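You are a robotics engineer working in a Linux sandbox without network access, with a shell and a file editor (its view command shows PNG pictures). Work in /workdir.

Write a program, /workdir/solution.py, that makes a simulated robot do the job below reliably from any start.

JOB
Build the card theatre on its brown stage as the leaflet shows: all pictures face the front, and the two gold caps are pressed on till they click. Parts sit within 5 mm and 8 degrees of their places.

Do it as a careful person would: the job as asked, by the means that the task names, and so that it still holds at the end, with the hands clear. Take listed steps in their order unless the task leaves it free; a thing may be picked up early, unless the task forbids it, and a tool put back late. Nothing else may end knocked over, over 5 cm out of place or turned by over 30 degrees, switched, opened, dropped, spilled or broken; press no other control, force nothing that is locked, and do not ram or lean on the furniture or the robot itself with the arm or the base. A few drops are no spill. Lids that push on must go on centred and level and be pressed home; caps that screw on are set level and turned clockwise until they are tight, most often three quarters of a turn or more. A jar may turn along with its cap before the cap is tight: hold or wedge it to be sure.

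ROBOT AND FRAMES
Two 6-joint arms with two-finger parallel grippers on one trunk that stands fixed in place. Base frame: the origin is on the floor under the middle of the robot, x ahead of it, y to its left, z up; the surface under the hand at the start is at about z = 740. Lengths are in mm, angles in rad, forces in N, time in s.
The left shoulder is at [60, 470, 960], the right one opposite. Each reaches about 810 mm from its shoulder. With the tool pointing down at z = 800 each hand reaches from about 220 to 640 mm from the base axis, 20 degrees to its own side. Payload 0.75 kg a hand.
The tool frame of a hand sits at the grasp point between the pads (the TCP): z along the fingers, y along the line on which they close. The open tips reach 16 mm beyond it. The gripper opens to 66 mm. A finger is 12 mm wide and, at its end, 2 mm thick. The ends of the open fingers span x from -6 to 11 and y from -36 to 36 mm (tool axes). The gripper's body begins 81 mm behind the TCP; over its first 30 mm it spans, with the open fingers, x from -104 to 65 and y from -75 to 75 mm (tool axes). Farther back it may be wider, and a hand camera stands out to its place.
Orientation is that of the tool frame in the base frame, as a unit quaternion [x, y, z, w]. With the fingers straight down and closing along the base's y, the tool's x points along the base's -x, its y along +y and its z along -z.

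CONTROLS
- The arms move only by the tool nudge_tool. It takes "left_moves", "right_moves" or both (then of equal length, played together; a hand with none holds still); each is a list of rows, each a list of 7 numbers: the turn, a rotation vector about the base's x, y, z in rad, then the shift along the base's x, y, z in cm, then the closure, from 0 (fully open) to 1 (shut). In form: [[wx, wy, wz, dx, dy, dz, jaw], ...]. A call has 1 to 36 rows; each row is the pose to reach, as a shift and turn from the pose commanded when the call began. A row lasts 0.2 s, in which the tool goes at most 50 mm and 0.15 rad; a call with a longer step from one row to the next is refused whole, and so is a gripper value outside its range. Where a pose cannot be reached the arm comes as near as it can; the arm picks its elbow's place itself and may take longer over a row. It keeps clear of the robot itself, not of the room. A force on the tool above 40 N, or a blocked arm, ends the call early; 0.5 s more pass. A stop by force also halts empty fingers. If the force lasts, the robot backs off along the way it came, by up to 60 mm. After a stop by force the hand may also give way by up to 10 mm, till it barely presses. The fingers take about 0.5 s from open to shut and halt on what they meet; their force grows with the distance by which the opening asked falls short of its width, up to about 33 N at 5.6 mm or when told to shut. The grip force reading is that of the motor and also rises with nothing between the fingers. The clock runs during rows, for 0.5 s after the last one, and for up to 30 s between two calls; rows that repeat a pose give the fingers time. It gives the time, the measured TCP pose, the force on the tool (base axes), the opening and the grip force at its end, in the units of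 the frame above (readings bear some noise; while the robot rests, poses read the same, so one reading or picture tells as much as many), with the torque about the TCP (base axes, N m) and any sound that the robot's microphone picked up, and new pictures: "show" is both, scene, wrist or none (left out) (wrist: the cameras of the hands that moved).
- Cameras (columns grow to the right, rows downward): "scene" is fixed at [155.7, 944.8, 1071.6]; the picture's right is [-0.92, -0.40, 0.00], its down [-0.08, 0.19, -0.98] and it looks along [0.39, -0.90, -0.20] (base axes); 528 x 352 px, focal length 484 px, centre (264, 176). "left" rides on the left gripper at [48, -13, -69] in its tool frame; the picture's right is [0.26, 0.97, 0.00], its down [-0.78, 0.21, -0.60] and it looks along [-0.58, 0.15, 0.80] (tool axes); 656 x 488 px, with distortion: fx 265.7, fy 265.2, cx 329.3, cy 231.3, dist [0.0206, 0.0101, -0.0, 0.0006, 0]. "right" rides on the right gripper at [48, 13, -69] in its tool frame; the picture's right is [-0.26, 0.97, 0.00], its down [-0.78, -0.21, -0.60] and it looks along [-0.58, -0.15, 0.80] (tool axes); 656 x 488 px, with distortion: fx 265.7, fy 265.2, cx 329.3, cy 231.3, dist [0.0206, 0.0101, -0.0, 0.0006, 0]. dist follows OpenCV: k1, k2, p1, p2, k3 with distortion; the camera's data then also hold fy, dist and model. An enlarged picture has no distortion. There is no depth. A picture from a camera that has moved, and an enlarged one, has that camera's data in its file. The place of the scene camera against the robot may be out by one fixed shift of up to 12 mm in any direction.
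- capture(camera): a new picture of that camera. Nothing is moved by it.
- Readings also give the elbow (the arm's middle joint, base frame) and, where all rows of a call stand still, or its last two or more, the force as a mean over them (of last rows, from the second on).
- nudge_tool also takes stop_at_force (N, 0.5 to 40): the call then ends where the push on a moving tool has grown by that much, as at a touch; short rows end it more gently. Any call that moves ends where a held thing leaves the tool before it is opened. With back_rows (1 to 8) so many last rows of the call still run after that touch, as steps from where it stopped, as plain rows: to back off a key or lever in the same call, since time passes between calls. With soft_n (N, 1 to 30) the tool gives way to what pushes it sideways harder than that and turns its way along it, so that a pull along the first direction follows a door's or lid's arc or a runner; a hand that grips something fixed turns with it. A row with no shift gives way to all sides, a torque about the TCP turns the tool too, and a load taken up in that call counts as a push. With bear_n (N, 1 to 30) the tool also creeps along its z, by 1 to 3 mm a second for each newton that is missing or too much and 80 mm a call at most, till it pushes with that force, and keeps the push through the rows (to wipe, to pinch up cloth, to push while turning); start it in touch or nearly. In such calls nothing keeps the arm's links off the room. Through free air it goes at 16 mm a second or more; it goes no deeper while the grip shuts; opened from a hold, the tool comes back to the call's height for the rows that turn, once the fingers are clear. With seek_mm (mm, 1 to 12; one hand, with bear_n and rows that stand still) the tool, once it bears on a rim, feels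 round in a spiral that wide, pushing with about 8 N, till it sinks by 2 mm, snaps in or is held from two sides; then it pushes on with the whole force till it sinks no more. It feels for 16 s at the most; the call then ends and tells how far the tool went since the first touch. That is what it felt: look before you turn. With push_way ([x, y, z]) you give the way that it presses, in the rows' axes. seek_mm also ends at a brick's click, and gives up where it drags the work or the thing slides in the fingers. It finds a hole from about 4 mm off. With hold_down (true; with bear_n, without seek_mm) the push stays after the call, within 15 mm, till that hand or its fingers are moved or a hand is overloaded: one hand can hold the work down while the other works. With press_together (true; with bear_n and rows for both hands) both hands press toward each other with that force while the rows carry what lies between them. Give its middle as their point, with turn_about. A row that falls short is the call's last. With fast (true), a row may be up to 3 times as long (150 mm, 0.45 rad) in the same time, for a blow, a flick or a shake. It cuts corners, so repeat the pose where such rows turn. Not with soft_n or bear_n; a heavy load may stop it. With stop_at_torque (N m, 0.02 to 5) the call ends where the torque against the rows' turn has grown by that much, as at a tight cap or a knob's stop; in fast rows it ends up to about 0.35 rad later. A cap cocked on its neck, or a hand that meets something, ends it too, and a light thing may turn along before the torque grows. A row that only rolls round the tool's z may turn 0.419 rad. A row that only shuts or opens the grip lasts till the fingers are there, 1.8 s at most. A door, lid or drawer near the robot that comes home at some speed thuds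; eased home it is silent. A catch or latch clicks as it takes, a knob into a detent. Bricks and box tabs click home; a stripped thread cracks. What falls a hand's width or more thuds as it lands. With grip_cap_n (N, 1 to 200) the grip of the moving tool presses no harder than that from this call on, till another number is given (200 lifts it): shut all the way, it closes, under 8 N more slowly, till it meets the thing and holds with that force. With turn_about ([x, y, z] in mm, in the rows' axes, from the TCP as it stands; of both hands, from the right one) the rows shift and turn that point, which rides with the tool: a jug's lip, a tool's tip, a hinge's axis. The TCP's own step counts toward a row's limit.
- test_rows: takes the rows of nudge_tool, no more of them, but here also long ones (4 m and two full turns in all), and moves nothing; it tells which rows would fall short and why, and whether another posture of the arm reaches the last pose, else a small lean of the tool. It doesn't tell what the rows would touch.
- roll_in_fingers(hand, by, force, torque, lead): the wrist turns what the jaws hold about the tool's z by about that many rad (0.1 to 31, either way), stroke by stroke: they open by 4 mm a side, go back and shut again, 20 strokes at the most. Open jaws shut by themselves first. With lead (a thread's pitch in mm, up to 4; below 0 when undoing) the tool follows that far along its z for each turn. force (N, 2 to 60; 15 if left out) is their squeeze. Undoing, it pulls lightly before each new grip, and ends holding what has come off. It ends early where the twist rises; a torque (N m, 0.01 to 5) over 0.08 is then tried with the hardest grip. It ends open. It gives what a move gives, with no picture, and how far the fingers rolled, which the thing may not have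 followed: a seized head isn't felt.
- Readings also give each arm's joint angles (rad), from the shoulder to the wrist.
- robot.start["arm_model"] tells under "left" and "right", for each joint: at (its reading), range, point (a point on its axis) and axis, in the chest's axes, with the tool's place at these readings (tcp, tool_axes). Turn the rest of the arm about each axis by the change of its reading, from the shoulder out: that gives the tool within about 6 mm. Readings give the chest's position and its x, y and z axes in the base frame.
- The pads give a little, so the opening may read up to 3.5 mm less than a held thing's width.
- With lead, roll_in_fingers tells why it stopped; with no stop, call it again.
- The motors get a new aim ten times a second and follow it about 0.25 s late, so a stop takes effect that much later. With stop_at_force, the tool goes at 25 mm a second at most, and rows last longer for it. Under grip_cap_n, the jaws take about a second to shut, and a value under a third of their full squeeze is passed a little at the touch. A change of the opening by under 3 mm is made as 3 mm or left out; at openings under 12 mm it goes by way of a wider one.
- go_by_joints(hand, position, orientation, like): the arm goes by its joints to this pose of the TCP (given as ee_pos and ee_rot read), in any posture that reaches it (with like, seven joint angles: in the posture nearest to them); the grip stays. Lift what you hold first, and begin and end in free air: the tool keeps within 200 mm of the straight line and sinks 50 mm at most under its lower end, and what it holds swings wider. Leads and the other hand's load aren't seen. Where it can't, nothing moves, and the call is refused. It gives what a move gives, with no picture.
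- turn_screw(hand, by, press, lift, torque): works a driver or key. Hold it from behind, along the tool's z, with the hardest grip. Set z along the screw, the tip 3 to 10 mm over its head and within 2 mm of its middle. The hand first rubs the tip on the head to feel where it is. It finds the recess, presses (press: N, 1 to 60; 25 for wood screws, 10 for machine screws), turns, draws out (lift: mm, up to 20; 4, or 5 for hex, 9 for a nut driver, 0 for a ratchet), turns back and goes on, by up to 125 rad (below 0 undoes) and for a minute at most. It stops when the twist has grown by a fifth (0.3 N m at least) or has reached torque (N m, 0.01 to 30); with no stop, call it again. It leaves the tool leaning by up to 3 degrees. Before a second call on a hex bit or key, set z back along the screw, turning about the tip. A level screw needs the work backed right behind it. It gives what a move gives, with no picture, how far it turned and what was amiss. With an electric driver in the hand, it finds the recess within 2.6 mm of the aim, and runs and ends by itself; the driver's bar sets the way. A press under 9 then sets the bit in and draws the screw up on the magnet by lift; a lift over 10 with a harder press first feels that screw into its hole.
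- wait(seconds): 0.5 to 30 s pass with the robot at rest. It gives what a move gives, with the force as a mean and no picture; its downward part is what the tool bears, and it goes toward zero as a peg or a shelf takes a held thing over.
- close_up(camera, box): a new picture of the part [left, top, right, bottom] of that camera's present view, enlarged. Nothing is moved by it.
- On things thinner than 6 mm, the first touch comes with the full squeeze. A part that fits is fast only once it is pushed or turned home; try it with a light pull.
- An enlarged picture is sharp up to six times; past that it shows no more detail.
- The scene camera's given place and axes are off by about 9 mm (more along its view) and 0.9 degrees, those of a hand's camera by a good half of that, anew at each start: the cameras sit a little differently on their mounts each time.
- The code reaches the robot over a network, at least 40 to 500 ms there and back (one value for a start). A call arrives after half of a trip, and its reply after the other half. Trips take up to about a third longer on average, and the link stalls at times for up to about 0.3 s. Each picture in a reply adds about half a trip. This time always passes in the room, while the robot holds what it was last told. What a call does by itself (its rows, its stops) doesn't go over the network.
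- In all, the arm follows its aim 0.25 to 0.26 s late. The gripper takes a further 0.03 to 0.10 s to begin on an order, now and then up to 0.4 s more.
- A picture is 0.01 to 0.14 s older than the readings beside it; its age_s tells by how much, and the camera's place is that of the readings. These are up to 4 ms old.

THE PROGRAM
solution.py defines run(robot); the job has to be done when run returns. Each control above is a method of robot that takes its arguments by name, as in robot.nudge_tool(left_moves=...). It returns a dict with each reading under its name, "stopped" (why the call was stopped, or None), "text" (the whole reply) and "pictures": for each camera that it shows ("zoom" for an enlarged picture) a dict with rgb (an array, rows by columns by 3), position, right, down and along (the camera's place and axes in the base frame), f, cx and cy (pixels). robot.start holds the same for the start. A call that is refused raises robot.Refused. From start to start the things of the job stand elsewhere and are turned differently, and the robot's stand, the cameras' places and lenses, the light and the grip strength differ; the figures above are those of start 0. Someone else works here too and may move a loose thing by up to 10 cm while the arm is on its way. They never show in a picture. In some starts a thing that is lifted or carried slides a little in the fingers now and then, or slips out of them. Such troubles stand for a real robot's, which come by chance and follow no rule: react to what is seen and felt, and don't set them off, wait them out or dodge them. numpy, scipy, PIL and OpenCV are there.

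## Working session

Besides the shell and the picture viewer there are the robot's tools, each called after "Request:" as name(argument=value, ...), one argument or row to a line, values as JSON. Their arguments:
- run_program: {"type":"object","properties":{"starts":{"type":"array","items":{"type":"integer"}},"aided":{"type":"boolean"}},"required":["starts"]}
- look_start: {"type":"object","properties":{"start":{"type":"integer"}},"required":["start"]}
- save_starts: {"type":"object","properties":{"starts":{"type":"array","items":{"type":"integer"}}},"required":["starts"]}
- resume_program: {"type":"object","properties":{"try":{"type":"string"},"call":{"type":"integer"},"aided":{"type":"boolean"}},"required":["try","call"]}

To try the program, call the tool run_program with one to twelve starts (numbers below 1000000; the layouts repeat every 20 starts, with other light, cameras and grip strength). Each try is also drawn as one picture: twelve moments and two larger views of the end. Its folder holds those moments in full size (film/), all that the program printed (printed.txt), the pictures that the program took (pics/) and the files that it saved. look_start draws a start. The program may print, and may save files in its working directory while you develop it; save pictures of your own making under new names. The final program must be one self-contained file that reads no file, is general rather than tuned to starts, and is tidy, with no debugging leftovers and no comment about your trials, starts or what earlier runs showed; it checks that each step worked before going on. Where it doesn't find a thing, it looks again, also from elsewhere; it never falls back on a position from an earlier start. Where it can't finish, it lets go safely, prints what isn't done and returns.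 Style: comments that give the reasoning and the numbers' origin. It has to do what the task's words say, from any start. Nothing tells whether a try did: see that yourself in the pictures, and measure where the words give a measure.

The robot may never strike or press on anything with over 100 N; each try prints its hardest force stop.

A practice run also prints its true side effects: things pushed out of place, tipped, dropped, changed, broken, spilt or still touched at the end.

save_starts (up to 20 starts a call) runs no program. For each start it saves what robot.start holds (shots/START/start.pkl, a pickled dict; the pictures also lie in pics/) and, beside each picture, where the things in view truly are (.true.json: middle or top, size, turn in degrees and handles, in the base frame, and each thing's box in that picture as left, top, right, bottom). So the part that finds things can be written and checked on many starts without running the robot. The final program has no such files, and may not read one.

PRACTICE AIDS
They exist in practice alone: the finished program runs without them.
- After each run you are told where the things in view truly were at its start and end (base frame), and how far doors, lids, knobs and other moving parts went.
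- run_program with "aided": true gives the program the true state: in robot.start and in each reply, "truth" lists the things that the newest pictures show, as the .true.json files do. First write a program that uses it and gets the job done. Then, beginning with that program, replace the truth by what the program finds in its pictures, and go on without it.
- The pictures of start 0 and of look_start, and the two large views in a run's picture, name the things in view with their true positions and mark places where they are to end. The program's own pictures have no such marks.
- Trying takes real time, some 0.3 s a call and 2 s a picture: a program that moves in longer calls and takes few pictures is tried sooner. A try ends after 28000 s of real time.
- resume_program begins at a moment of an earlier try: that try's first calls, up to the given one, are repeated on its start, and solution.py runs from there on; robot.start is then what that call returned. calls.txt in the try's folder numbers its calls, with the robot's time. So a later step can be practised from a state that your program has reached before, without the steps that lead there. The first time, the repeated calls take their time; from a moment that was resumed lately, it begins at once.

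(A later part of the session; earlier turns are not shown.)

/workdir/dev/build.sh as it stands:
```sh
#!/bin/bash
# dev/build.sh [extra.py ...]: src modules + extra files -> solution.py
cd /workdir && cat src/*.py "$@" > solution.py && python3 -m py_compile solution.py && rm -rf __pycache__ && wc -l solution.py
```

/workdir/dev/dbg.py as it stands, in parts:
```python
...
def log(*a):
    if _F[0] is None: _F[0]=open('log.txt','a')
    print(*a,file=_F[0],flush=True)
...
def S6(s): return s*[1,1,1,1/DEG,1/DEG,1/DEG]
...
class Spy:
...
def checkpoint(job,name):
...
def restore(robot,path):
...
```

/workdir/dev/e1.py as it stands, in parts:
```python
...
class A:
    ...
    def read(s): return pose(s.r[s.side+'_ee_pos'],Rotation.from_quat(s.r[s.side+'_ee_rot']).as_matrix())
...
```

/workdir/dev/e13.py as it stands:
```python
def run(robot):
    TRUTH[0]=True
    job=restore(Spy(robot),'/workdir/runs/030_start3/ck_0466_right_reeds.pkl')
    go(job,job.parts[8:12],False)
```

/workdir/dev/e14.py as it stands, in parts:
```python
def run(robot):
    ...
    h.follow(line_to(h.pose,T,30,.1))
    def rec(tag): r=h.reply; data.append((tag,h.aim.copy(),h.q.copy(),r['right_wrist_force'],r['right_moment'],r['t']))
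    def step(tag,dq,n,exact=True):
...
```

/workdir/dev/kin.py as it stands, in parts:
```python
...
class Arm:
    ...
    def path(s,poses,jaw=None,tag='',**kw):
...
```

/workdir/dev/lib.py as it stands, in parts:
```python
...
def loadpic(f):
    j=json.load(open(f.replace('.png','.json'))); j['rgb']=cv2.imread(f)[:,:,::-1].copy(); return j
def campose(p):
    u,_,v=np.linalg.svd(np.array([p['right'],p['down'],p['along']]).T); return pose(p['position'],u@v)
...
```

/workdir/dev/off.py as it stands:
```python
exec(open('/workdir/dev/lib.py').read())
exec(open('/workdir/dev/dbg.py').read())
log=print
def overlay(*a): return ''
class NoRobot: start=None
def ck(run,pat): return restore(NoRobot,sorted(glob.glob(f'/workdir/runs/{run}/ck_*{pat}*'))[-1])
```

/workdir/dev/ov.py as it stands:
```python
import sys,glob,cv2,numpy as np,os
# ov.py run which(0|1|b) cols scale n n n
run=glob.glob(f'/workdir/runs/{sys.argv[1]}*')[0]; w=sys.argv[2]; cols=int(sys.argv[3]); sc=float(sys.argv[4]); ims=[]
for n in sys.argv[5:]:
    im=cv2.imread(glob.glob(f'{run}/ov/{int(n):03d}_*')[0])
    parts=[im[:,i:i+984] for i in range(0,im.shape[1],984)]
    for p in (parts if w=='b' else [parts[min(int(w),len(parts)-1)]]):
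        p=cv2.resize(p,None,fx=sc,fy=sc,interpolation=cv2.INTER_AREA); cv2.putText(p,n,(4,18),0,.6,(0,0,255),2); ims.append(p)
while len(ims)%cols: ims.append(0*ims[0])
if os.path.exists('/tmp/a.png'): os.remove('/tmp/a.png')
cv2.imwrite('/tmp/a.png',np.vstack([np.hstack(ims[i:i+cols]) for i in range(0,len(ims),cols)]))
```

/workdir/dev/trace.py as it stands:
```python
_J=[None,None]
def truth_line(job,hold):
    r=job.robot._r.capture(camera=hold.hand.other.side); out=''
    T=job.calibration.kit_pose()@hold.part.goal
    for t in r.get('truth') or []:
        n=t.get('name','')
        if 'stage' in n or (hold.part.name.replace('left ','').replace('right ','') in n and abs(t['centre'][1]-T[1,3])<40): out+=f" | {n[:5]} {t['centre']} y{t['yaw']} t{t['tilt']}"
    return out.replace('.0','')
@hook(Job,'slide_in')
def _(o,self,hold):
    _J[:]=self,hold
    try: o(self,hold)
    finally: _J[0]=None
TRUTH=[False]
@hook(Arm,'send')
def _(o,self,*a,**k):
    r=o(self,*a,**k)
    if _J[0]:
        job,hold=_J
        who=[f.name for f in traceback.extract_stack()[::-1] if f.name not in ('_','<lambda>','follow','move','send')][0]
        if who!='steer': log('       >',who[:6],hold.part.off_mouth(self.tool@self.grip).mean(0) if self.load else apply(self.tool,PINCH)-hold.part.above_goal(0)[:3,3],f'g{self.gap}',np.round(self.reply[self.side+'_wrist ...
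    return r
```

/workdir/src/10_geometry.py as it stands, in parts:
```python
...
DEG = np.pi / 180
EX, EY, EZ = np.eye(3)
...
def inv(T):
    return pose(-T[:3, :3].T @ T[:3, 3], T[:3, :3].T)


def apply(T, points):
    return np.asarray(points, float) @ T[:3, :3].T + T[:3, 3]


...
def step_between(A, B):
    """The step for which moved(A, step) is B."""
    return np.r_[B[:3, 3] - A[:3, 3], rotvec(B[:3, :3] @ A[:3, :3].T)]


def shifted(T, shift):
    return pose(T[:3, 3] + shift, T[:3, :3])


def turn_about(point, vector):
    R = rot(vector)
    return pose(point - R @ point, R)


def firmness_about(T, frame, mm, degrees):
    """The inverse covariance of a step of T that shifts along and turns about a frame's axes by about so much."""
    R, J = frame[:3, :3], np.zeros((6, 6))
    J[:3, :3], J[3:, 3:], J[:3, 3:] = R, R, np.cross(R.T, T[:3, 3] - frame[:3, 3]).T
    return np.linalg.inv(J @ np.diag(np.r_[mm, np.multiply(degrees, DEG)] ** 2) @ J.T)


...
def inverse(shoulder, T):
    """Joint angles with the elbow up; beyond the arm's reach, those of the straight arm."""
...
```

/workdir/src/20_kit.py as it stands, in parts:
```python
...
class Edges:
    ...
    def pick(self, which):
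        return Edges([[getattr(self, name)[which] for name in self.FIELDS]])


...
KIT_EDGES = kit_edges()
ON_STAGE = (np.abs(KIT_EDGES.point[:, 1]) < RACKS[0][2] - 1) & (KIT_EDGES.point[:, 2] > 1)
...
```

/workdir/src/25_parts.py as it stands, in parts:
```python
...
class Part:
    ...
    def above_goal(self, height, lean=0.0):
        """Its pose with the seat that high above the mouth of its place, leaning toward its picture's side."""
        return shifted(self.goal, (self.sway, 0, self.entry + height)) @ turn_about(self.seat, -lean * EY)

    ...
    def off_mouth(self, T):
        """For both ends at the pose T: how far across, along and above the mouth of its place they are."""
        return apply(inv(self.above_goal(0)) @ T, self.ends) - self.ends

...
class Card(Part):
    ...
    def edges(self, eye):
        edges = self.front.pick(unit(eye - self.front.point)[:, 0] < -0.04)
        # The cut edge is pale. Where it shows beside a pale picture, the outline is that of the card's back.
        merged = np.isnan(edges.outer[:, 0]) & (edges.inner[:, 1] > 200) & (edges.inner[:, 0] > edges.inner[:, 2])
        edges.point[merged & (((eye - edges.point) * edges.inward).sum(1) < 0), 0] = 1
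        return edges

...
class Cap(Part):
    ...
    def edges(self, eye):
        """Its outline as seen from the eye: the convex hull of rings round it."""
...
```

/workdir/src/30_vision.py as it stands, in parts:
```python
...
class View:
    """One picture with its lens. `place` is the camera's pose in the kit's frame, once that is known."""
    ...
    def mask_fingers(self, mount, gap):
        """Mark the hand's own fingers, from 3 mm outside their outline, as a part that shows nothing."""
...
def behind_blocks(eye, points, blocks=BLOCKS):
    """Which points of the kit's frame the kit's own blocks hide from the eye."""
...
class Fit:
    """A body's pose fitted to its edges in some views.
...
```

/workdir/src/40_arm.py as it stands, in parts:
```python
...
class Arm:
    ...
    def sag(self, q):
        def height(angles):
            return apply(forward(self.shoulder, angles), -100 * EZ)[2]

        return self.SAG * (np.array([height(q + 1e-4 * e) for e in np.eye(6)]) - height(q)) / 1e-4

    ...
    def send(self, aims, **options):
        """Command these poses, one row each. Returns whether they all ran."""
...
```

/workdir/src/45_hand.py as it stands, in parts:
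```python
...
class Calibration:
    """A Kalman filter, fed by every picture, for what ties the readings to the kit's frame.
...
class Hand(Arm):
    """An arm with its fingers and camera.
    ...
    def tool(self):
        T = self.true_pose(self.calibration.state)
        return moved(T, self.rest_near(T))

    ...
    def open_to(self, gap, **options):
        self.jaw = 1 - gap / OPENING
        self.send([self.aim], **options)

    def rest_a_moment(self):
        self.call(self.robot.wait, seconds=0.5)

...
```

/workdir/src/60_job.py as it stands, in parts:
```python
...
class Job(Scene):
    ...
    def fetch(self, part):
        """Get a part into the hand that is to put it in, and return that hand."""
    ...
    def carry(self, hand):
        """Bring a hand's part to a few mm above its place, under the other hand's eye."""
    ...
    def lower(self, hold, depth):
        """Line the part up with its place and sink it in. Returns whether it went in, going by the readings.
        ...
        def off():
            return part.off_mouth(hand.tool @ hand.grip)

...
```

```bash
cd /workdir; grep -E "^       >|BUILT|SETB|^==|Error|!!" runs/036_start3/log.txt | tr -s ' ' | cut -c1-130 | head -70
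```

```text
== right reeds r t32 (10,63) a0 L19 c467 t690 real4
 > lower [-0.8 -0.5 -3.4] g1.7 [3 2 4] 
 > open_t [-23.8 7.4 51.6] g5.4 [-5 -4 1] | reeds [613, -23, 801] y-93 t21
 > push_u [-20.8 7. 52.2] g5.4 [14 10 -3] | reeds [616, -23, 801] y-91 t16
 > push_u [-17.1 8. 59. ] g8.9 [-6 -4 2] | reeds [618, -24, 801] y-92 t13
 > push_u [-16.2 7.9 57.2] g8.9 [-12 -8 2] | reeds [618, -24, 801] y-91 t12
 > push_u [-14.7 10.1 57.4] g13.0 [-7 -7 4] | reeds [622, -24, 801] y-95 t6
 > push_u [-12.8 9.7 57.8] g13.0 [-8 -4 2] | reeds [622, -23, 801] y-93 t7
 > push_u [-10.2 11.5 59.8] g16.9 [-3 -3 2] | reeds [625, -23, 801] y-93 t3
 > push_u [-9.9 11.3 59.2] g16.9 [-5 -3 2] | reeds [625, -23, 801] y-93 t3
 > push_u [-7.2 12.3 59.1] g19.9 [3 3 2] | reeds [625, -23, 801] y-93 t3
 > push_u [-6.8 11.1 58.3] g19.9 [-7 -4 2] | reeds [625, -23, 801] y-93 t3
 > push_u [-4.3 11.8 58.5] g19.9 [-14 -9 1] | reeds [625, -23, 801] y-93 t3
 > push_u [-2.5 11.9 58.5] g19.9 [-13 -8 2] | reeds [625, -23, 801] y-93 t3
 > push_u [-2.9 9.9 50. ] g19.9 [4 4 0] | reeds [625, -23, 801] y-93 t3
 > push_u [ 1.4 10.3 57.9] g19.9 [-14 -10 2] | reeds [625, -23, 801] y-93 t3
 > push_u [ 3.5 11.6 59.2] g19.9 [-7 -4 3] | reeds [627, -23, 801] y-93 t0
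 > push_u [ 4.1 10.6 55.1] g19.9 [3 2 2] | reeds [627, -23, 801] y-93 t0
 > push_u [ 7.5 9.9 56.2] g20.0 [-14 -8 2] | reeds [629, -23, 801] y-93 t3
 > open_t [ 8.7 10.8 58. ] g27.0 [-4 -2 2] | reeds [628, -23, 801] y-93 t2
 > go_str [ 9.3 10.8 86.5] g27.0 [ 1 0 -4] | reeds [629, -23, 801] y-93 t3
 BUILT right reeds #6 ev0.39 320 0.95 [-0.5 0.7 1.1 -0.6 0.4 -0.5] c524
== autumn tree r t56 (-9,79) a0 L20 c524 t778 real122
 > lower [ 0.4 -0.2 -0.4] g1.3 [7 2 3] 
 > creep [-1.2 -0.4 -0.6] g1.3 [-14 -7 3] 
 > creep [-0.6 0.2 -0.4] g1.3 [-14 -7 4] 
 > creep [-0.4 1. -0.2] g1.3 [-15 -7 4] 
 > creep [ 0.2 1.4 -0. ] g1.4 [-15 -6 4] 
 > creep [1.1 1.6 0.4] g1.4 [-14 -6 4] 
 > creep [1.1 1.5 0.4] g1.4 [-13 -6 4] 
 > creep [2.8 1.4 1.1] g1.3 [-17 -9 5] 
 > go_str [ 6.4 1.3 13.3] g1.3 [16 8 -4] 
 > lower [-2. -1.1 -3. ] g1.4 [4 0 4] 
 > open_t [-30.3 -10. 64.5] g6.7 [-14 -7 3] | autum [652, -27, 811] y-91 t21
 > push_u [-26.5 -11. 70.7] g6.7 [16 7 -5] | autum [668, 9, 791] y-103 t77
 > push_u [-25.7 -10. 72.4] g9.4 [-12 -6 2] | autum [668, 9, 791] y-103 t77
 > push_u [-21.3 -9.2 75. ] g9.4 [-3 -2 2] | autum [668, 9, 791] y-103 t77
 > push_u [-18.4 -8.6 73.6] g13.4 [6 1 1] | autum [668, 9, 791] y-103 t77
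 > push_u [-17.7 -9.1 73.2] g16.4 [-11 -6 2] | autum [668, 9, 791] y-103 t77
 > push_u [-14.5 -9.1 74.9] g16.4 [-12 -6 3] | autum [668, 9, 791] y-103 t77
 > push_u [-12.1 -10.2 69.9] g20.4 [2 0 0] | autum [668, 9, 791] y-103 t77
 > push_u [-10.9 -10.2 70.4] g20.4 [-10 -6 2] | autum [668, 9, 791] y-103 t77
 > push_u [-6.9 -9.7 72.8] g20.4 [5 1 1] | autum [668, 9, 791] y-103 t77
 > push_u [-4.9 -9.7 70.9] g20.4 [6 2 1] | autum [668, 9, 791] y-103 t77
 > push_u [-3.5 -9.7 72.6] g20.4 [-12 -6 3] | autum [668, 9, 791] y-103 t77
 > push_u [ 0.7 -8.3 76.1] g20.4 [4 1 1] | autum [668, 9, 791] y-103 t77
 > push_u [ -0.8 -12.1 59.6] g20.4 [ 9 3 -2] | autum [668, 9, 791] y-103 t77
 > push_u [ 1.8 -10.4 65.3] g20.4 [ 0 0 -2] | autum [668, 9, 791] y-103 t77
 > push_u [ 5.7 -10.3 70.2] g20.4 [5 2 0] | autum [668, 9, 791] y-103 t77
 > open_t [ 5.9 -10.3 69.9] g27.4 [4 1 0] | autum [668, 9, 791] y-103 t77
 > go_str [ 5.4 -10. 95.7] g27.4 [-1 -1 -5] | autum [668, 9, 791] y-103 t77
 BUILT autumn tree #24 ev0.08 30 0.14 [ -0.2 -1.2 0.2 -13.6 -20.4 -0.2] c593
 BUILT autumn tree #27 ev0.10 16 0.09 [ -0.2 0.2 1. -4.8 -18.7 -0. ] c600
 BUILT autumn tree #30 ev0.09 19 0.10 [ -0.1 -0.4 2.8 -6. -21.3 0. ] c607
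SETBACK the autumn tree isn't in its place c607 check < build < persist < go < run < <module> < _run_code < _run_module_as_main
SETBACK the autumn tree isn't to be seen c657 fetch < build < persist < go < run < <module> < _run_code < _run_module_as_main
SETBACK the autumn tree isn't to be seen c707 fetch < build < persist < go < run < <module> < _run_code < _run_module_as_main
SETBACK the autumn tree isn't to be seen c757 fetch < build < persist < go < run < <module> < _run_code < _run_module_as_main
SETBACK the autumn tree isn't to be seen c807 fetch < build < persist < go < run < <module> < _run_code < _run_module_as_main
```

```bash
cd /workdir && grep -E "held|stage|steer|jaw r|^==" runs/036_start3/log.txt | tr -s ' ' | cut -c1-170 | head -34; python3 dev/ov.py 036_start3 0 3 0.55 4 5 6 21 22 24 2>/dev/null; ls runs/036_start3/ov | head -24 | tr '\n' ' '
```

```text
== right reeds r t32 (10,63) a0 L19 c467 t690 real4
 steer r True 0 [-0.5 0.6 -0.3 0.1 0. -0.1] s520 c472 t700 gap 15.4 F [-0.3, 0.1, 2.4]
 steer r False 4 [-1.3 -0.5 -0.5 0. 0. 0.1] s517 c477 t707 gap 15.4 F [-8.7, -2.6, 2.4]
 jaw r 0 [ 1.8 -0.5 0.7 0.1 -0.1 0. ] c478 t708 gap 1.7 F [-9.5, -1.7, 1.3]
 stage [(206, 0.78), (349, 0.82)] [-0.15, -0.96, 0.12]
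 held #2 ev0.30 339 0.86 chg [ 1. 0.1 -1.4 -0.3 -0.6 0.3] off [-4.1 -0. 36.7 -4.1 -0. 36.4] rot [ 0.6 -18.4 -0.1] c487 t728 gap 1.7 F [-1.5, -0.7, 0.7]
 steer r True 2 [ 0.2 0.5 15.6 0.2 0.5 15.6] [ 0.1 0.4 -0.4 0. -0.1 0.1] s593 c490 t733 gap 1.7 F [15.1, 11.4, -1.5]
 held #3 ev0.22 284 0.88 chg [-0.4 0. 1. 0.2 0.1 0. ] off [-0.2 -0.1 1.4 -0.1 -0.1 1.7] rot [ -0.5 -20. 0.4] c494 t735 gap 1.7 F [-12.5, -9.5, 0.0]
 steer r True 5 [-1.3 0.8 2.6 -1.3 0.8 2.5] [ 0.6 1.1 -0.5 0.3 -0.1 -0.1] s590 c499 t743 gap 1.7 F [5.2, 3.5, 1.0]
 held #4 ev0.22 276 0.87 chg [-0.1 -0.1 -0.2 0.1 0.4 -0.3] off [-0.5 -0.7 -3.2 -0.6 -0.7 -3.1] rot [ 0. -20.7 -0.1] c503 t746 gap 1.7 F [1.2, -0.1, 3.3]
 jaw r 6 [-1. -1.9 -3.8 -1.4 -0.5 1.4] c504 t748 gap 5.4 F [-5.2, -4.1, 0.6]
 jaw r 27.0 [ 1.1 0.9 1.8 0.2 -0.3 0. ] c521 t774 gap 27.0 F [-3.6, -1.9, 1.7]
== autumn tree r t56 (-9,79) a0 L20 c524 t778 real122
 steer r True 0 [-1.2 0. -0.9 0.1 -0.1 -0. ] s467 c529 t790 gap 15.0 F [0.7, 0.2, 2.8]
 steer r True 1 [-0.1 0.3 -0.7 0.1 -0.1 0.2] s468 c531 t794 gap 15.0 F [-7.2, 0.1, 2.9]
 jaw r 0 [ 1.2 0. -0.4 -0.1 -0.3 -0.2] c532 t795 gap 1.3 F [-2.5, -1.1, 2.7]
 stage [(206, 0.76), (50, 0.26)] [0.27, -0.88, -0.0]
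 held #10 ev0.55 250 0.99 chg [ 0.9 0.5 0.1 -0.1 0.2 0.1] off [-3.1 0.8 46. -3. 0.8 46.1] rot [ -0.2 -21. 0.4] c540 t810 gap 1.3 F [-3.3, -2.1, 1.7]
 steer r True 1 [ 0.8 0.7 17. 0.8 0.7 17. ] [ 0.3 0.8 0.8 -0. -0.3 0.1] s595 c542 t817 gap 1.3 F [4.7, 1.1, 1.1]
 held #13 ev0.40 196 0.98 chg [ 0.2 0.2 -0.3 -0.1 -0.2 0.2] off [-2.6 -1.2 0.1 -2.6 -1.2 0.1] rot [ -0. -19.5 -0.1] c546 t820 gap 1.3 F [5.2, 2.7, -0.3]
 steer r True 6 [-1.4 -0.6 4.9 -1.4 -0.6 4.9] [ 0.2 0.1 1.8 -0.1 -0.3 0.1] s593 c552 t829 gap 1.3 F [-14.3, -7.2, 3.0]
 held #16 ev0.48 232 0.98 chg [-0.1 -0.1 0.3 0.1 0.2 -0.3] off [3.4 1.2 1.4 3.4 1.2 1.4] rot [ 0. -20.8 -0. ] c563 t840 gap 1.3 F [-16.8, -8.0, 4.2]
 held #19 ev0.51 248 1.00 chg [0.4 0.2 0.1 0.1 0.1 0.1] off [ 6.3 0.8 13.1 6.1 0.8 13.1] rot [ 0.1 -21.4 -0.4] c567 t845 gap 1.3 F [14.7, 8.1, -3.9]
 steer r True 2 [-1.3 -0.6 3.6 -1.3 -0.6 3.7] [ 0.4 0.2 0.6 -0.1 -0.2 0.1] s593 c569 t850 gap 1.3 F [-13.7, -6.7, 1.2]
 held #22 ev0.50 191 1.00 chg [-0.8 -0.3 0.2 -0. -0.1 0.4] off [-2.3 -0.3 -2.5 -2.4 -0.3 -2.7] rot [ 0.4 -19.7 -0.4] c573 t853 gap 1.4 F [3.0, 1.2, 4.2]
 jaw r 6 [-1.6 -0.6 -7. -0.4 0.4 0.5] c574 t857 gap 6.7 F [-14.4, -6.8, 2.8]
 jaw r 27.4 [ 0.2 -0. -0.3 0.1 0.2 -0.3] c590 t882 gap 27.4 F [3.5, 1.3, 0.5]
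 stage [(211, 0.73), (37, 0.14)] [0.21, -0.89, 0.05]
 stage [(207, 0.73), (53, 0.19)] [0.42, -0.84, 0.06]
 jaw r 27.4 [ 0.6 -0.1 0.2 -0. -0.2 0. ] c614 t916 gap 27.4 F [3.3, 0.0, 0.8]
 jaw r 27.4 [ 0. 0. 0.1 0. -0. 0. ] c664 t994 gap 27.4 F [1.8, 1.8, -0.5]
 jaw r 27.4 [ 0. 0. 0.1 0. -0. 0. ] c714 t1069 gap 27.4 F [2.1, 1.5, -1.1]
 jaw r 27.4 [ 0.1 0.1 0.1 0.1 -0. 0. ] c764 t1146 gap 27.4 F [0.8, 1.4, -0.6]
001_stand.jpg 002_right_reeds.jpg 003_right_reeds.jpg 004_right_reeds.jpg 005_loc.jpg 006_end.jpg 007_loc.jpg 008_stand.jpg 009_loc.jpg 010_autumn_tree.jpg 011_loc.jpg 012_loc.jpg 013_autumn_tree.jpg 014_loc.jpg 015_loc.jpg 016_autumn_tree.jpg 017_loc.jpg 018_loc.jpg 019_autumn_tree.jpg 020_loc.jpg 021_loc.jpg 022_autumn_tree.jpg 023_loc.jpg 024_end.jpg 
```

View /tmp/a.png

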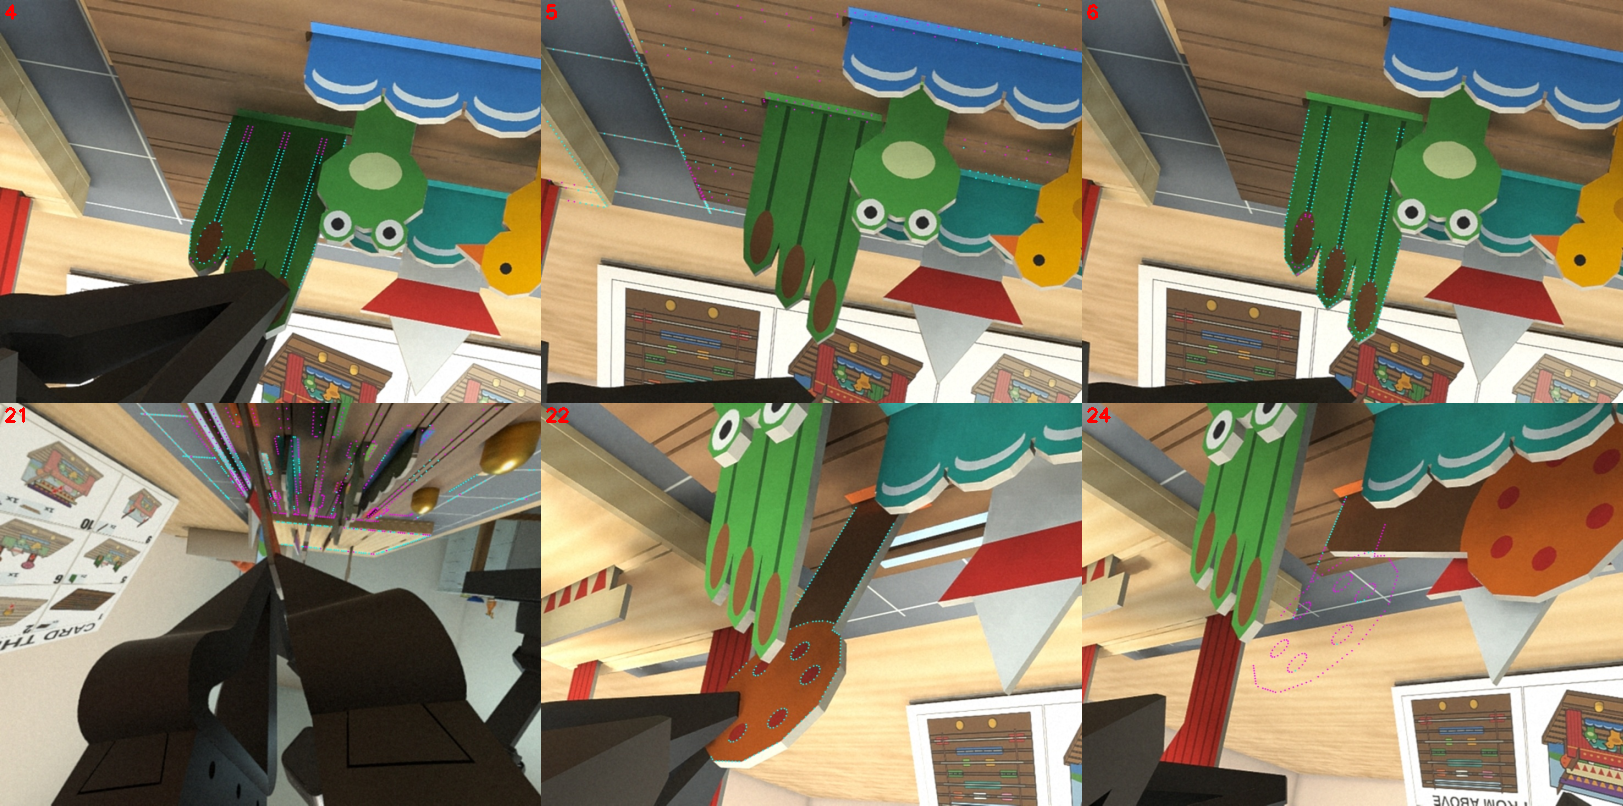

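```bash
cd /workdir && ls runs/036_start3/pics | grep png | sed -n '14,26p;66,84p' | tr '\n' ' '; grep -n "capture\|close" runs/036_start3/calls.txt | awk '$2>742 && $2<752 || $2>849 && $2<861' | tr '\n' ';'
```

```text
567_left.png 569_left.png 571_left.png 573_left.png 575_left.png 577_left.png 580_left.png 582_left.png 584_left.png 586_left.png 588_left.png 590_left.png 592_left.png 716_right.png 719_left.png 722_right.png 726_left.png 729_right.png 732_left.png 735_right.png 738_left.png 741_right.png 744_left.png 747_right.png 750_left.png 753_right.png 765_left.png 768_right.png 771_left.png 774_right.png 777_left.png 780_right.png 502:502 745.8 s close_up;503:503 746.2 s capture;505:505 748.1 s capture;507:507 749.6 s capture;509:509 751.5 s capture;591:591 853.5 s close_up;592:592 853.9 s capture;594:594 857.4 s capture;596:596 858.8 s capture;598:598 860.7 s capture;
```

```bash
cd /workdir && ls runs/036_start3/pics | grep png | sed -n '8,16p;45,60p' | tr '\n' ' '; cat runs/036_start3/pics/567_left.json | head -c 600
```

```text
556_zoom.png 557_right.png 559_left.png 561_left.png 563_left.png 565_left.png 567_left.png 569_left.png 571_left.png 657_left.png 659_left.png 661_left.png 663_left.png 665_left.png 667_left.png 669_left.png 671_left.png 673_left.png 675_left.png 677_left.png 679_left.png 681_left.png 683_left.png 685_left.png 687_zoom.png {"position": [380.2, 32.1, 918.0], "right": [0.0326, 0.9788, -0.2025], "down": [0.095, 0.1988, 0.9754], "along": [0.995, -0.0511, -0.0866], "f": 265.7, "cx": 329.3, "cy": 231.3, "fy": 265.2, "dist": [0.0206, 0.0101, -0.0, 0.0006, 0], "model": "radial", "age_s": 0.025}
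```

```bash
cd /workdir && ls runs/036_start3/pics | grep png | sed -n '6,7p;38,45p' | tr '\n' ' '; python3 - <<'EOF'
import cv2,numpy as np,glob,os
fs=sorted(glob.glob('/workdir/runs/036_start3/pics/*_left.png'))
n=[int(os.path.basename(f)[:3]) for f in fs]
z=[int(os.path.basename(f)[:3]) for f in sorted(glob.glob('/workdir/runs/036_start3/pics/*_zoom.png'))]
rows=[]
for zz in (556,max(k for k in z if k<657)):
    i=np.searchsorted(n,zz); ims=[]
    for f in fs[i-1:i+2]:
        im=cv2.imread(f)[::-1,::-1][230:400,210:440]; im=cv2.resize(im,None,fx=2.3,fy=2.3,interpolation=cv2.INTER_CUBIC); cv2.putText(im,os.path.basename(f),(4,18),0,.6,(0,0,255),2); ims.append(im)
    rows.append(np.hstack(ims))
os.remove('/tmp/a.png'); cv2.imwrite('/tmp/a.png',np.vstack(rows))
EOF
```

```text
547_zoom.png 548_right.png 641_zoom.png 642_right.png 648_zoom.png 649_right.png 651_left.png 653_left.png 655_left.png 657_left.png 
```

View /tmp/a.png

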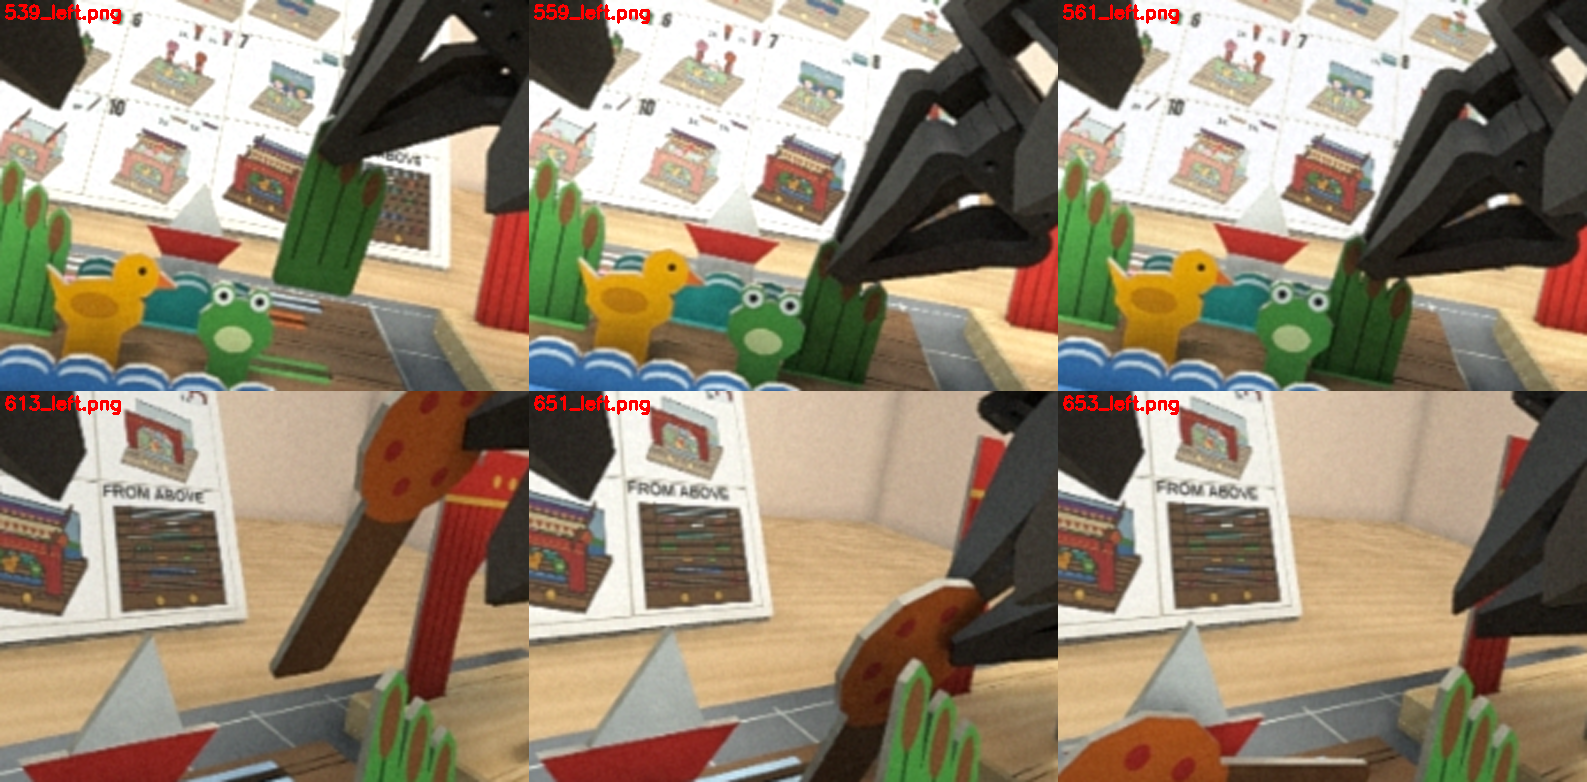

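```bash
cd /workdir && cat > dev/a16.py <<'EOF'
exec(open('/workdir/dev/off.py').read())
job=ck('036_start3','right_reeds'); h=job.hands[0]
st=pickle.load(open('/workdir/shots/3/start.pkl','rb'))
class R0: start=st
m0=Hand(R0,'left',Calibration()).mount
for n,pi,lean in ((559,8,20),(561,8,16),(563,8,13),(569,8,6),(651,9,21)):
    p=loadpic(f'/workdir/runs/036_start3/pics/{n}_left.png'); v=View(p); v.mask_fingers(h.mount,66)
    h.q=inverse(h.shoulder,campose(p)@inv(m0)); place=h.tool@h.mount
    e=KIT_EDGES.pick(~behind_blocks(place[:3,3],KIT_EDGES.point))
    ons=ON_STAGE[~behind_blocks(place[:3,3],KIT_EDGES.point)]
    b=Fit([(v,place,e.pick(~ons))],np.eye(4),firmness_about(np.eye(4),place,(1,1,1),(.3,.3,.3)),(4,2,1.5)); place=inv(b.pose)@place
    best=None
    for yaw in (0,-1.5,-3):
        T=turn_about(np.array([15,0,0.]),yaw*DEG*EZ); ed=[e.pick(ons)]
        for c in job.parts[2:8]:
            x=c.edges(apply(inv(c.goal),place[:3,3])); x=x.pick(x.point[:,2]>16); x.point=apply(c.goal,x.point); ed.append(x)
        f=Fit([(v,place,x) for x in ed],T,firmness_about(T,T,(2,2,2),(2,2,2)),(4,2,1.5))
        if best is None or f.found>best.found: best=f
    c=job.parts[pi]; fs_=[]
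    for d in range(0,14,2):
        T=shifted(c.above_goal(-d,lean*DEG),(-2+d*.3,0,0)); x=c.edges(apply(inv(T),place[:3,3])); x=x.pick(x.point[:,2]>16)
        fs_.append(Fit([(v,place,x)],T,firmness_about(T,T,(1,3,3),(3,3,1)),(4,2,1.5)))
    f=max(fs_,key=lambda f:f.found)
    print(n,'stage',best.found,S6(step_between(np.eye(4),best.pose)),'card',f.found,round(f.share,2),c.off_mouth(f.pose).ravel(),S6(step_between(c.goal,f.pose))[3:])
EOF
python3 dev/a16.py
```

```text
559 stage 893 [ 0.1  0.9  2.8  0.5 -0.  -3.5] card 117 0.66 [ 0.2 -2.  -8.1 -0.1 -2.  -7.7] [ -0.8 -20.1  -0.5]
561 stage 929 [ 0.3  0.8  2.7  0.5 -0.1 -3.3] card 123 0.7 [  0.9  -2.1 -10.5   0.5  -2.1  -9.8] [ -1.4 -15.9  -0.5]
563 stage 932 [ 0.4  0.8  2.7  0.5 -0.1 -3.3] card 138 0.73 [ 0.3 -1.7 -9.9 -0.1 -1.6 -9. ] [ -1.9 -14.   -0.5]
569 stage 937 [ 0.3  0.9  2.6  0.4 -0.  -3.2] card 141 0.73 [  0.8  -1.2 -11.5   0.5  -1.2 -11.2] [-0.7 -8.5 -0.4]
651 stage 542 [ 1.   1.5 -0.7 -0.5  0.  -3.1] card 104 0.58 [-0.8 -2.4 -9.1 -1.2 -2.4 -9.6] [  1.4 -20.2  -1.4]
```

```bash
cd /workdir && cat > dev/e16.py <<'EOF'
def run(robot):
    job=restore(Spy(robot),'/workdir/runs/030_start3/ck_0466_right_reeds.pkl')
    part=job.parts[8]; hand=job.fetch(part); hold=job.carry(hand); checkpoint(job,'held')
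    log('LEAN',hold.lean)
    def rep(tag):
        log('  ###',tag,part.off_mouth(hand.tool@hand.grip).mean(0),S6(step_between(part.goal,hand.tool@hand.grip))[3:],'lag',np.round((inverse(hand.shoulder,hand.aim)-hand.q-hand.sag(hand.q))*1e3).astype(int),f'g{hand.gap}',np.round(hand.reply['right_wrist_force']).astype(int),truth_line(job,hold))
    job.lower(hold,3.3); rep('lowered')
    for _ in range(2): hand.rest_a_moment(); rep('wait')
    for _ in range(4): hand.send([hand.aim]); rep('zero')
    for _ in range(4): hand.send([shifted(hand.aim,-2*EZ)]); rep('down2')
    for _ in range(2): hand.send([hand.aim]); rep('zero')
    for g in (6,10,16,24,34,46,60): hand.open_to(g); rep('open')
EOF
dev/build.sh dev/dbg.py dev/trace.py dev/e16.py
```

```text
2093 solution.py
```

Request:
resume_program(
  try="030_start3",
  call=466,
  aided=true,
)

```text
start 3: the program ran to its end; ended at 769 s after 67 calls; force stops 0; side effects: none; picture: runs/037_start3/film.png
truly, at the start (base frame, mm): blue waves card middle [490.0, 352.0, 775.0], turned -90.0 degrees; teal waves card middle [490.0, -177.0, 779.0], turned -90.0 degrees; duck figure middle [490.0, 239.0, 790.0], turned -90.0 degrees; frog figure middle [490.0, -257.0, 787.0], turned -90.0 degrees; boat figure middle [490.0, -317.0, 797.0], turned -90.0 degrees; reeds card middle [545.0, 247.0, 800.0], turned -90.0 degrees; reeds card middle [545.0, -177.0, 800.0], turned -90.0 degrees; blossom tree middle [543.0, 347.0, 808.0], turned -90.0 degrees; autumn tree middle [543.0, -277.0, 808.0], turned -90.0 degrees; backdrop middle [708.0, 307.0, 827.0], turned -90.0 degrees; curtain arch middle [713.0, -237.0, 827.0], turned -90.0 degrees; roof rail middle [600.0, 307.0, 773.0], turned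 -90.0 degrees; roof rail middle [600.0, -237.0, 773.0], turned -90.0 degrees; purple bunting card middle [655.0, 307.0, 779.0], turned -90.0 degrees; cream bunting card middle [655.0, -237.0, 779.0], turned -90.0 degrees; footlight cap middle [475.0, 119.0, 765.0], turned -90.0 degrees
truly, at the end (base frame, mm): blue waves card middle [588.0, 35.0, 776.0], turned -90.0 degrees; teal waves card middle [651.0, 35.0, 780.0], turned -90.0 degrees; duck figure middle [609.0, 54.0, 791.0], turned -90.0 degrees; frog figure middle [608.0, 5.0, 788.0], turned -90.0 degrees; boat figure middle [672.0, 27.0, 798.0], turned -90.0 degrees; reeds card middle [629.0, 93.0, 801.0], turned -90.0 degrees; reeds card middle [609.0, -24.0, 806.0], turned -90.0 degrees; blossom tree middle [545.0, 347.0, 808.0], turned -90.0 degrees; autumn tree middle [545.0, -277.0, 808.0], turned -90.0 degrees; backdrop middle [710.0, 307.0, 827.0], turned -90.0 degrees; curtain arch middle [713.0, -237.0, 827.0], turned -90.0 degrees; roof rail middle [600.0, 307.0, 773.0], turned -90.0 degrees; roof rail middle [600.0, -237.0, 773.0], turned -90.0 degrees; purple bunting card middle [655.0, 307.0, 779.0], turned -90.0 degrees; cream bunting card middle [655.0, -237.0, 779.0], turned -90.0 degrees; footlight cap middle [540.0, 69.0, 776.0], turned -90.0 degrees
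```

```bash
cd /workdir; grep -E "###|LEAN|SETB|Error|!!" runs/037_start3/log.txt | tr -s ' ' | cut -c1-170; ls runs/037_start3/*.pkl; sed -n '464,470p' runs/037_start3/calls.txt
```

```text
LEAN 0.3490658503988659
 ### lowered [-0.3 -0.1 -3.8] [ 0.1 -20.5 0. ] lag [ 5 15 10 6 2 -4] g1.7 [4 1 6] | reeds [616, -22, 809] y-90 t21
 ### wait [-0.2 0.1 -3.9] [ 0.2 -20.5 0. ] lag [ 5 15 10 4 4 -2] g1.7 [4 3 6] | reeds [616, -22, 809] y-90 t21
 ### wait [-0.3 0.1 -4.1] [ 0.2 -20.5 0. ] lag [ 5 15 10 4 4 -2] g1.7 [4 1 5] | reeds [616, -22, 808] y-90 t21
 ### zero [-0.4 0.1 -4.2] [ 0.2 -20.5 0.1] lag [ 5 15 8 3 4 -1] g1.7 [2 1 5] | reeds [616, -22, 808] y-90 t21
 ### zero [-0.5 -0. -4.2] [ 0.2 -20.4 0.1] lag [ 5 16 8 3 4 -1] g1.7 [2 1 5] | reeds [616, -22, 808] y-90 t21
 ### zero [-0.4 0.1 -4.4] [ 0.2 -20.5 0.1] lag [ 5 15 8 3 5 0] g1.7 [2 0 4] | reeds [616, -22, 808] y-90 t21
 ### zero [-0.4 0.2 -4.5] [ 0.2 -20.5 0.2] lag [ 5 15 8 3 5 1] g1.7 [2 0 4] | reeds [616, -22, 808] y-90 t21
 ### down2 [-0. 1.4 -4.8] [ 0.5 -20.6 0. ] lag [ 4 17 7 0 9 1] g1.7 [9 6 6] | reeds [616, -22, 808] y-90 t21
 ### down2 [ 0. 1.7 -4.9] [ 0.5 -20.7 0.1] lag [ 4 20 8 0 7 2] g1.7 [-2 -1 6] | reeds [616, -22, 807] y-90 t21
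 ### down2 [ 0.2 2.1 -5.2] [ 0.7 -20.8 0. ] lag [ 4 24 3 -2 10 3] g1.7 [8 4 7] | reeds [616, -22, 807] y-90 t21
 ### down2 [ 0.3 2.4 -5.6] [ 0.7 -21. 0.1] lag [ 4 26 3 -2 10 5] g1.7 [4 2 6] | reeds [616, -22, 807] y-90 t21
 ### zero [ 0.2 2.8 -5.7] [ 0.8 -20.9 0.1] lag [ 4 26 3 -4 11 5] g1.7 [3 2 7] | reeds [616, -21, 807] y-91 t21
 ### zero [ 0. 2.9 -5.7] [ 0.8 -20.9 0.1] lag [ 4 26 3 -4 11 5] g1.7 [4 2 6] | reeds [616, -21, 807] y-91 t21
 ### open [ -0.1 -0.7 -12.4] [ 0.3 -20.4 -0.3] lag [ 6 18 3 2 9 -5] g5.8 [-2 -2 1] | reeds [615, -23, 800] y-87 t21
 ### open [ -2. -2.6 -17.1] [ 0.1 -19.9 -0.2] lag [ 8 16 -7 -3 10 0] g10.4 [3 3 1] | reeds [613, -21, 807] y-92 t24
 ### open [ -3.1 -2. -17.8] [ -0. -19.9 -0. ] lag [ 6 16 -8 -1 10 0] g16.4 [4 4 1] | reeds [614, -23, 806] y-89 t23
 ### open [ -3.3 -1.5 -18.3] [ 0. -19.9 -0.1] lag [ 5 15 -8 -1 11 0] g24.4 [4 3 1] | reeds [609, -24, 806] y-90 t33
 ### open [ -3.5 -1.4 -18.5] [ -0. -19.9 0. ] lag [ 5 15 -8 0 11 0] g34.4 [3 2 1] | reeds [609, -24, 806] y-90 t33
 ### open [ -5.4 -0.8 -19.2] [ 0.1 -19.6 0.2] lag [ 4 16 -11 -7 8 5] g46.4 [-11 -8 1] | reeds [609, -24, 806] y-90 t33
 ### open [ -4.9 -2.6 -19.4] [ -0.4 -19.6 0.2] lag [ 4 14 -6 5 1 -2] g60.4 [-13 -10 2] | reeds [609, -24, 806] y-90 t33
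runs/037_start3/ck_0492_held.pkl
464 686.7 s nudge_tool
465 688.0 s wait
466 688.3 s close_up
467 690.7 s wait
468 697.5 s nudge_tool
469 698.8 s wait
470 699.0 s capture
```

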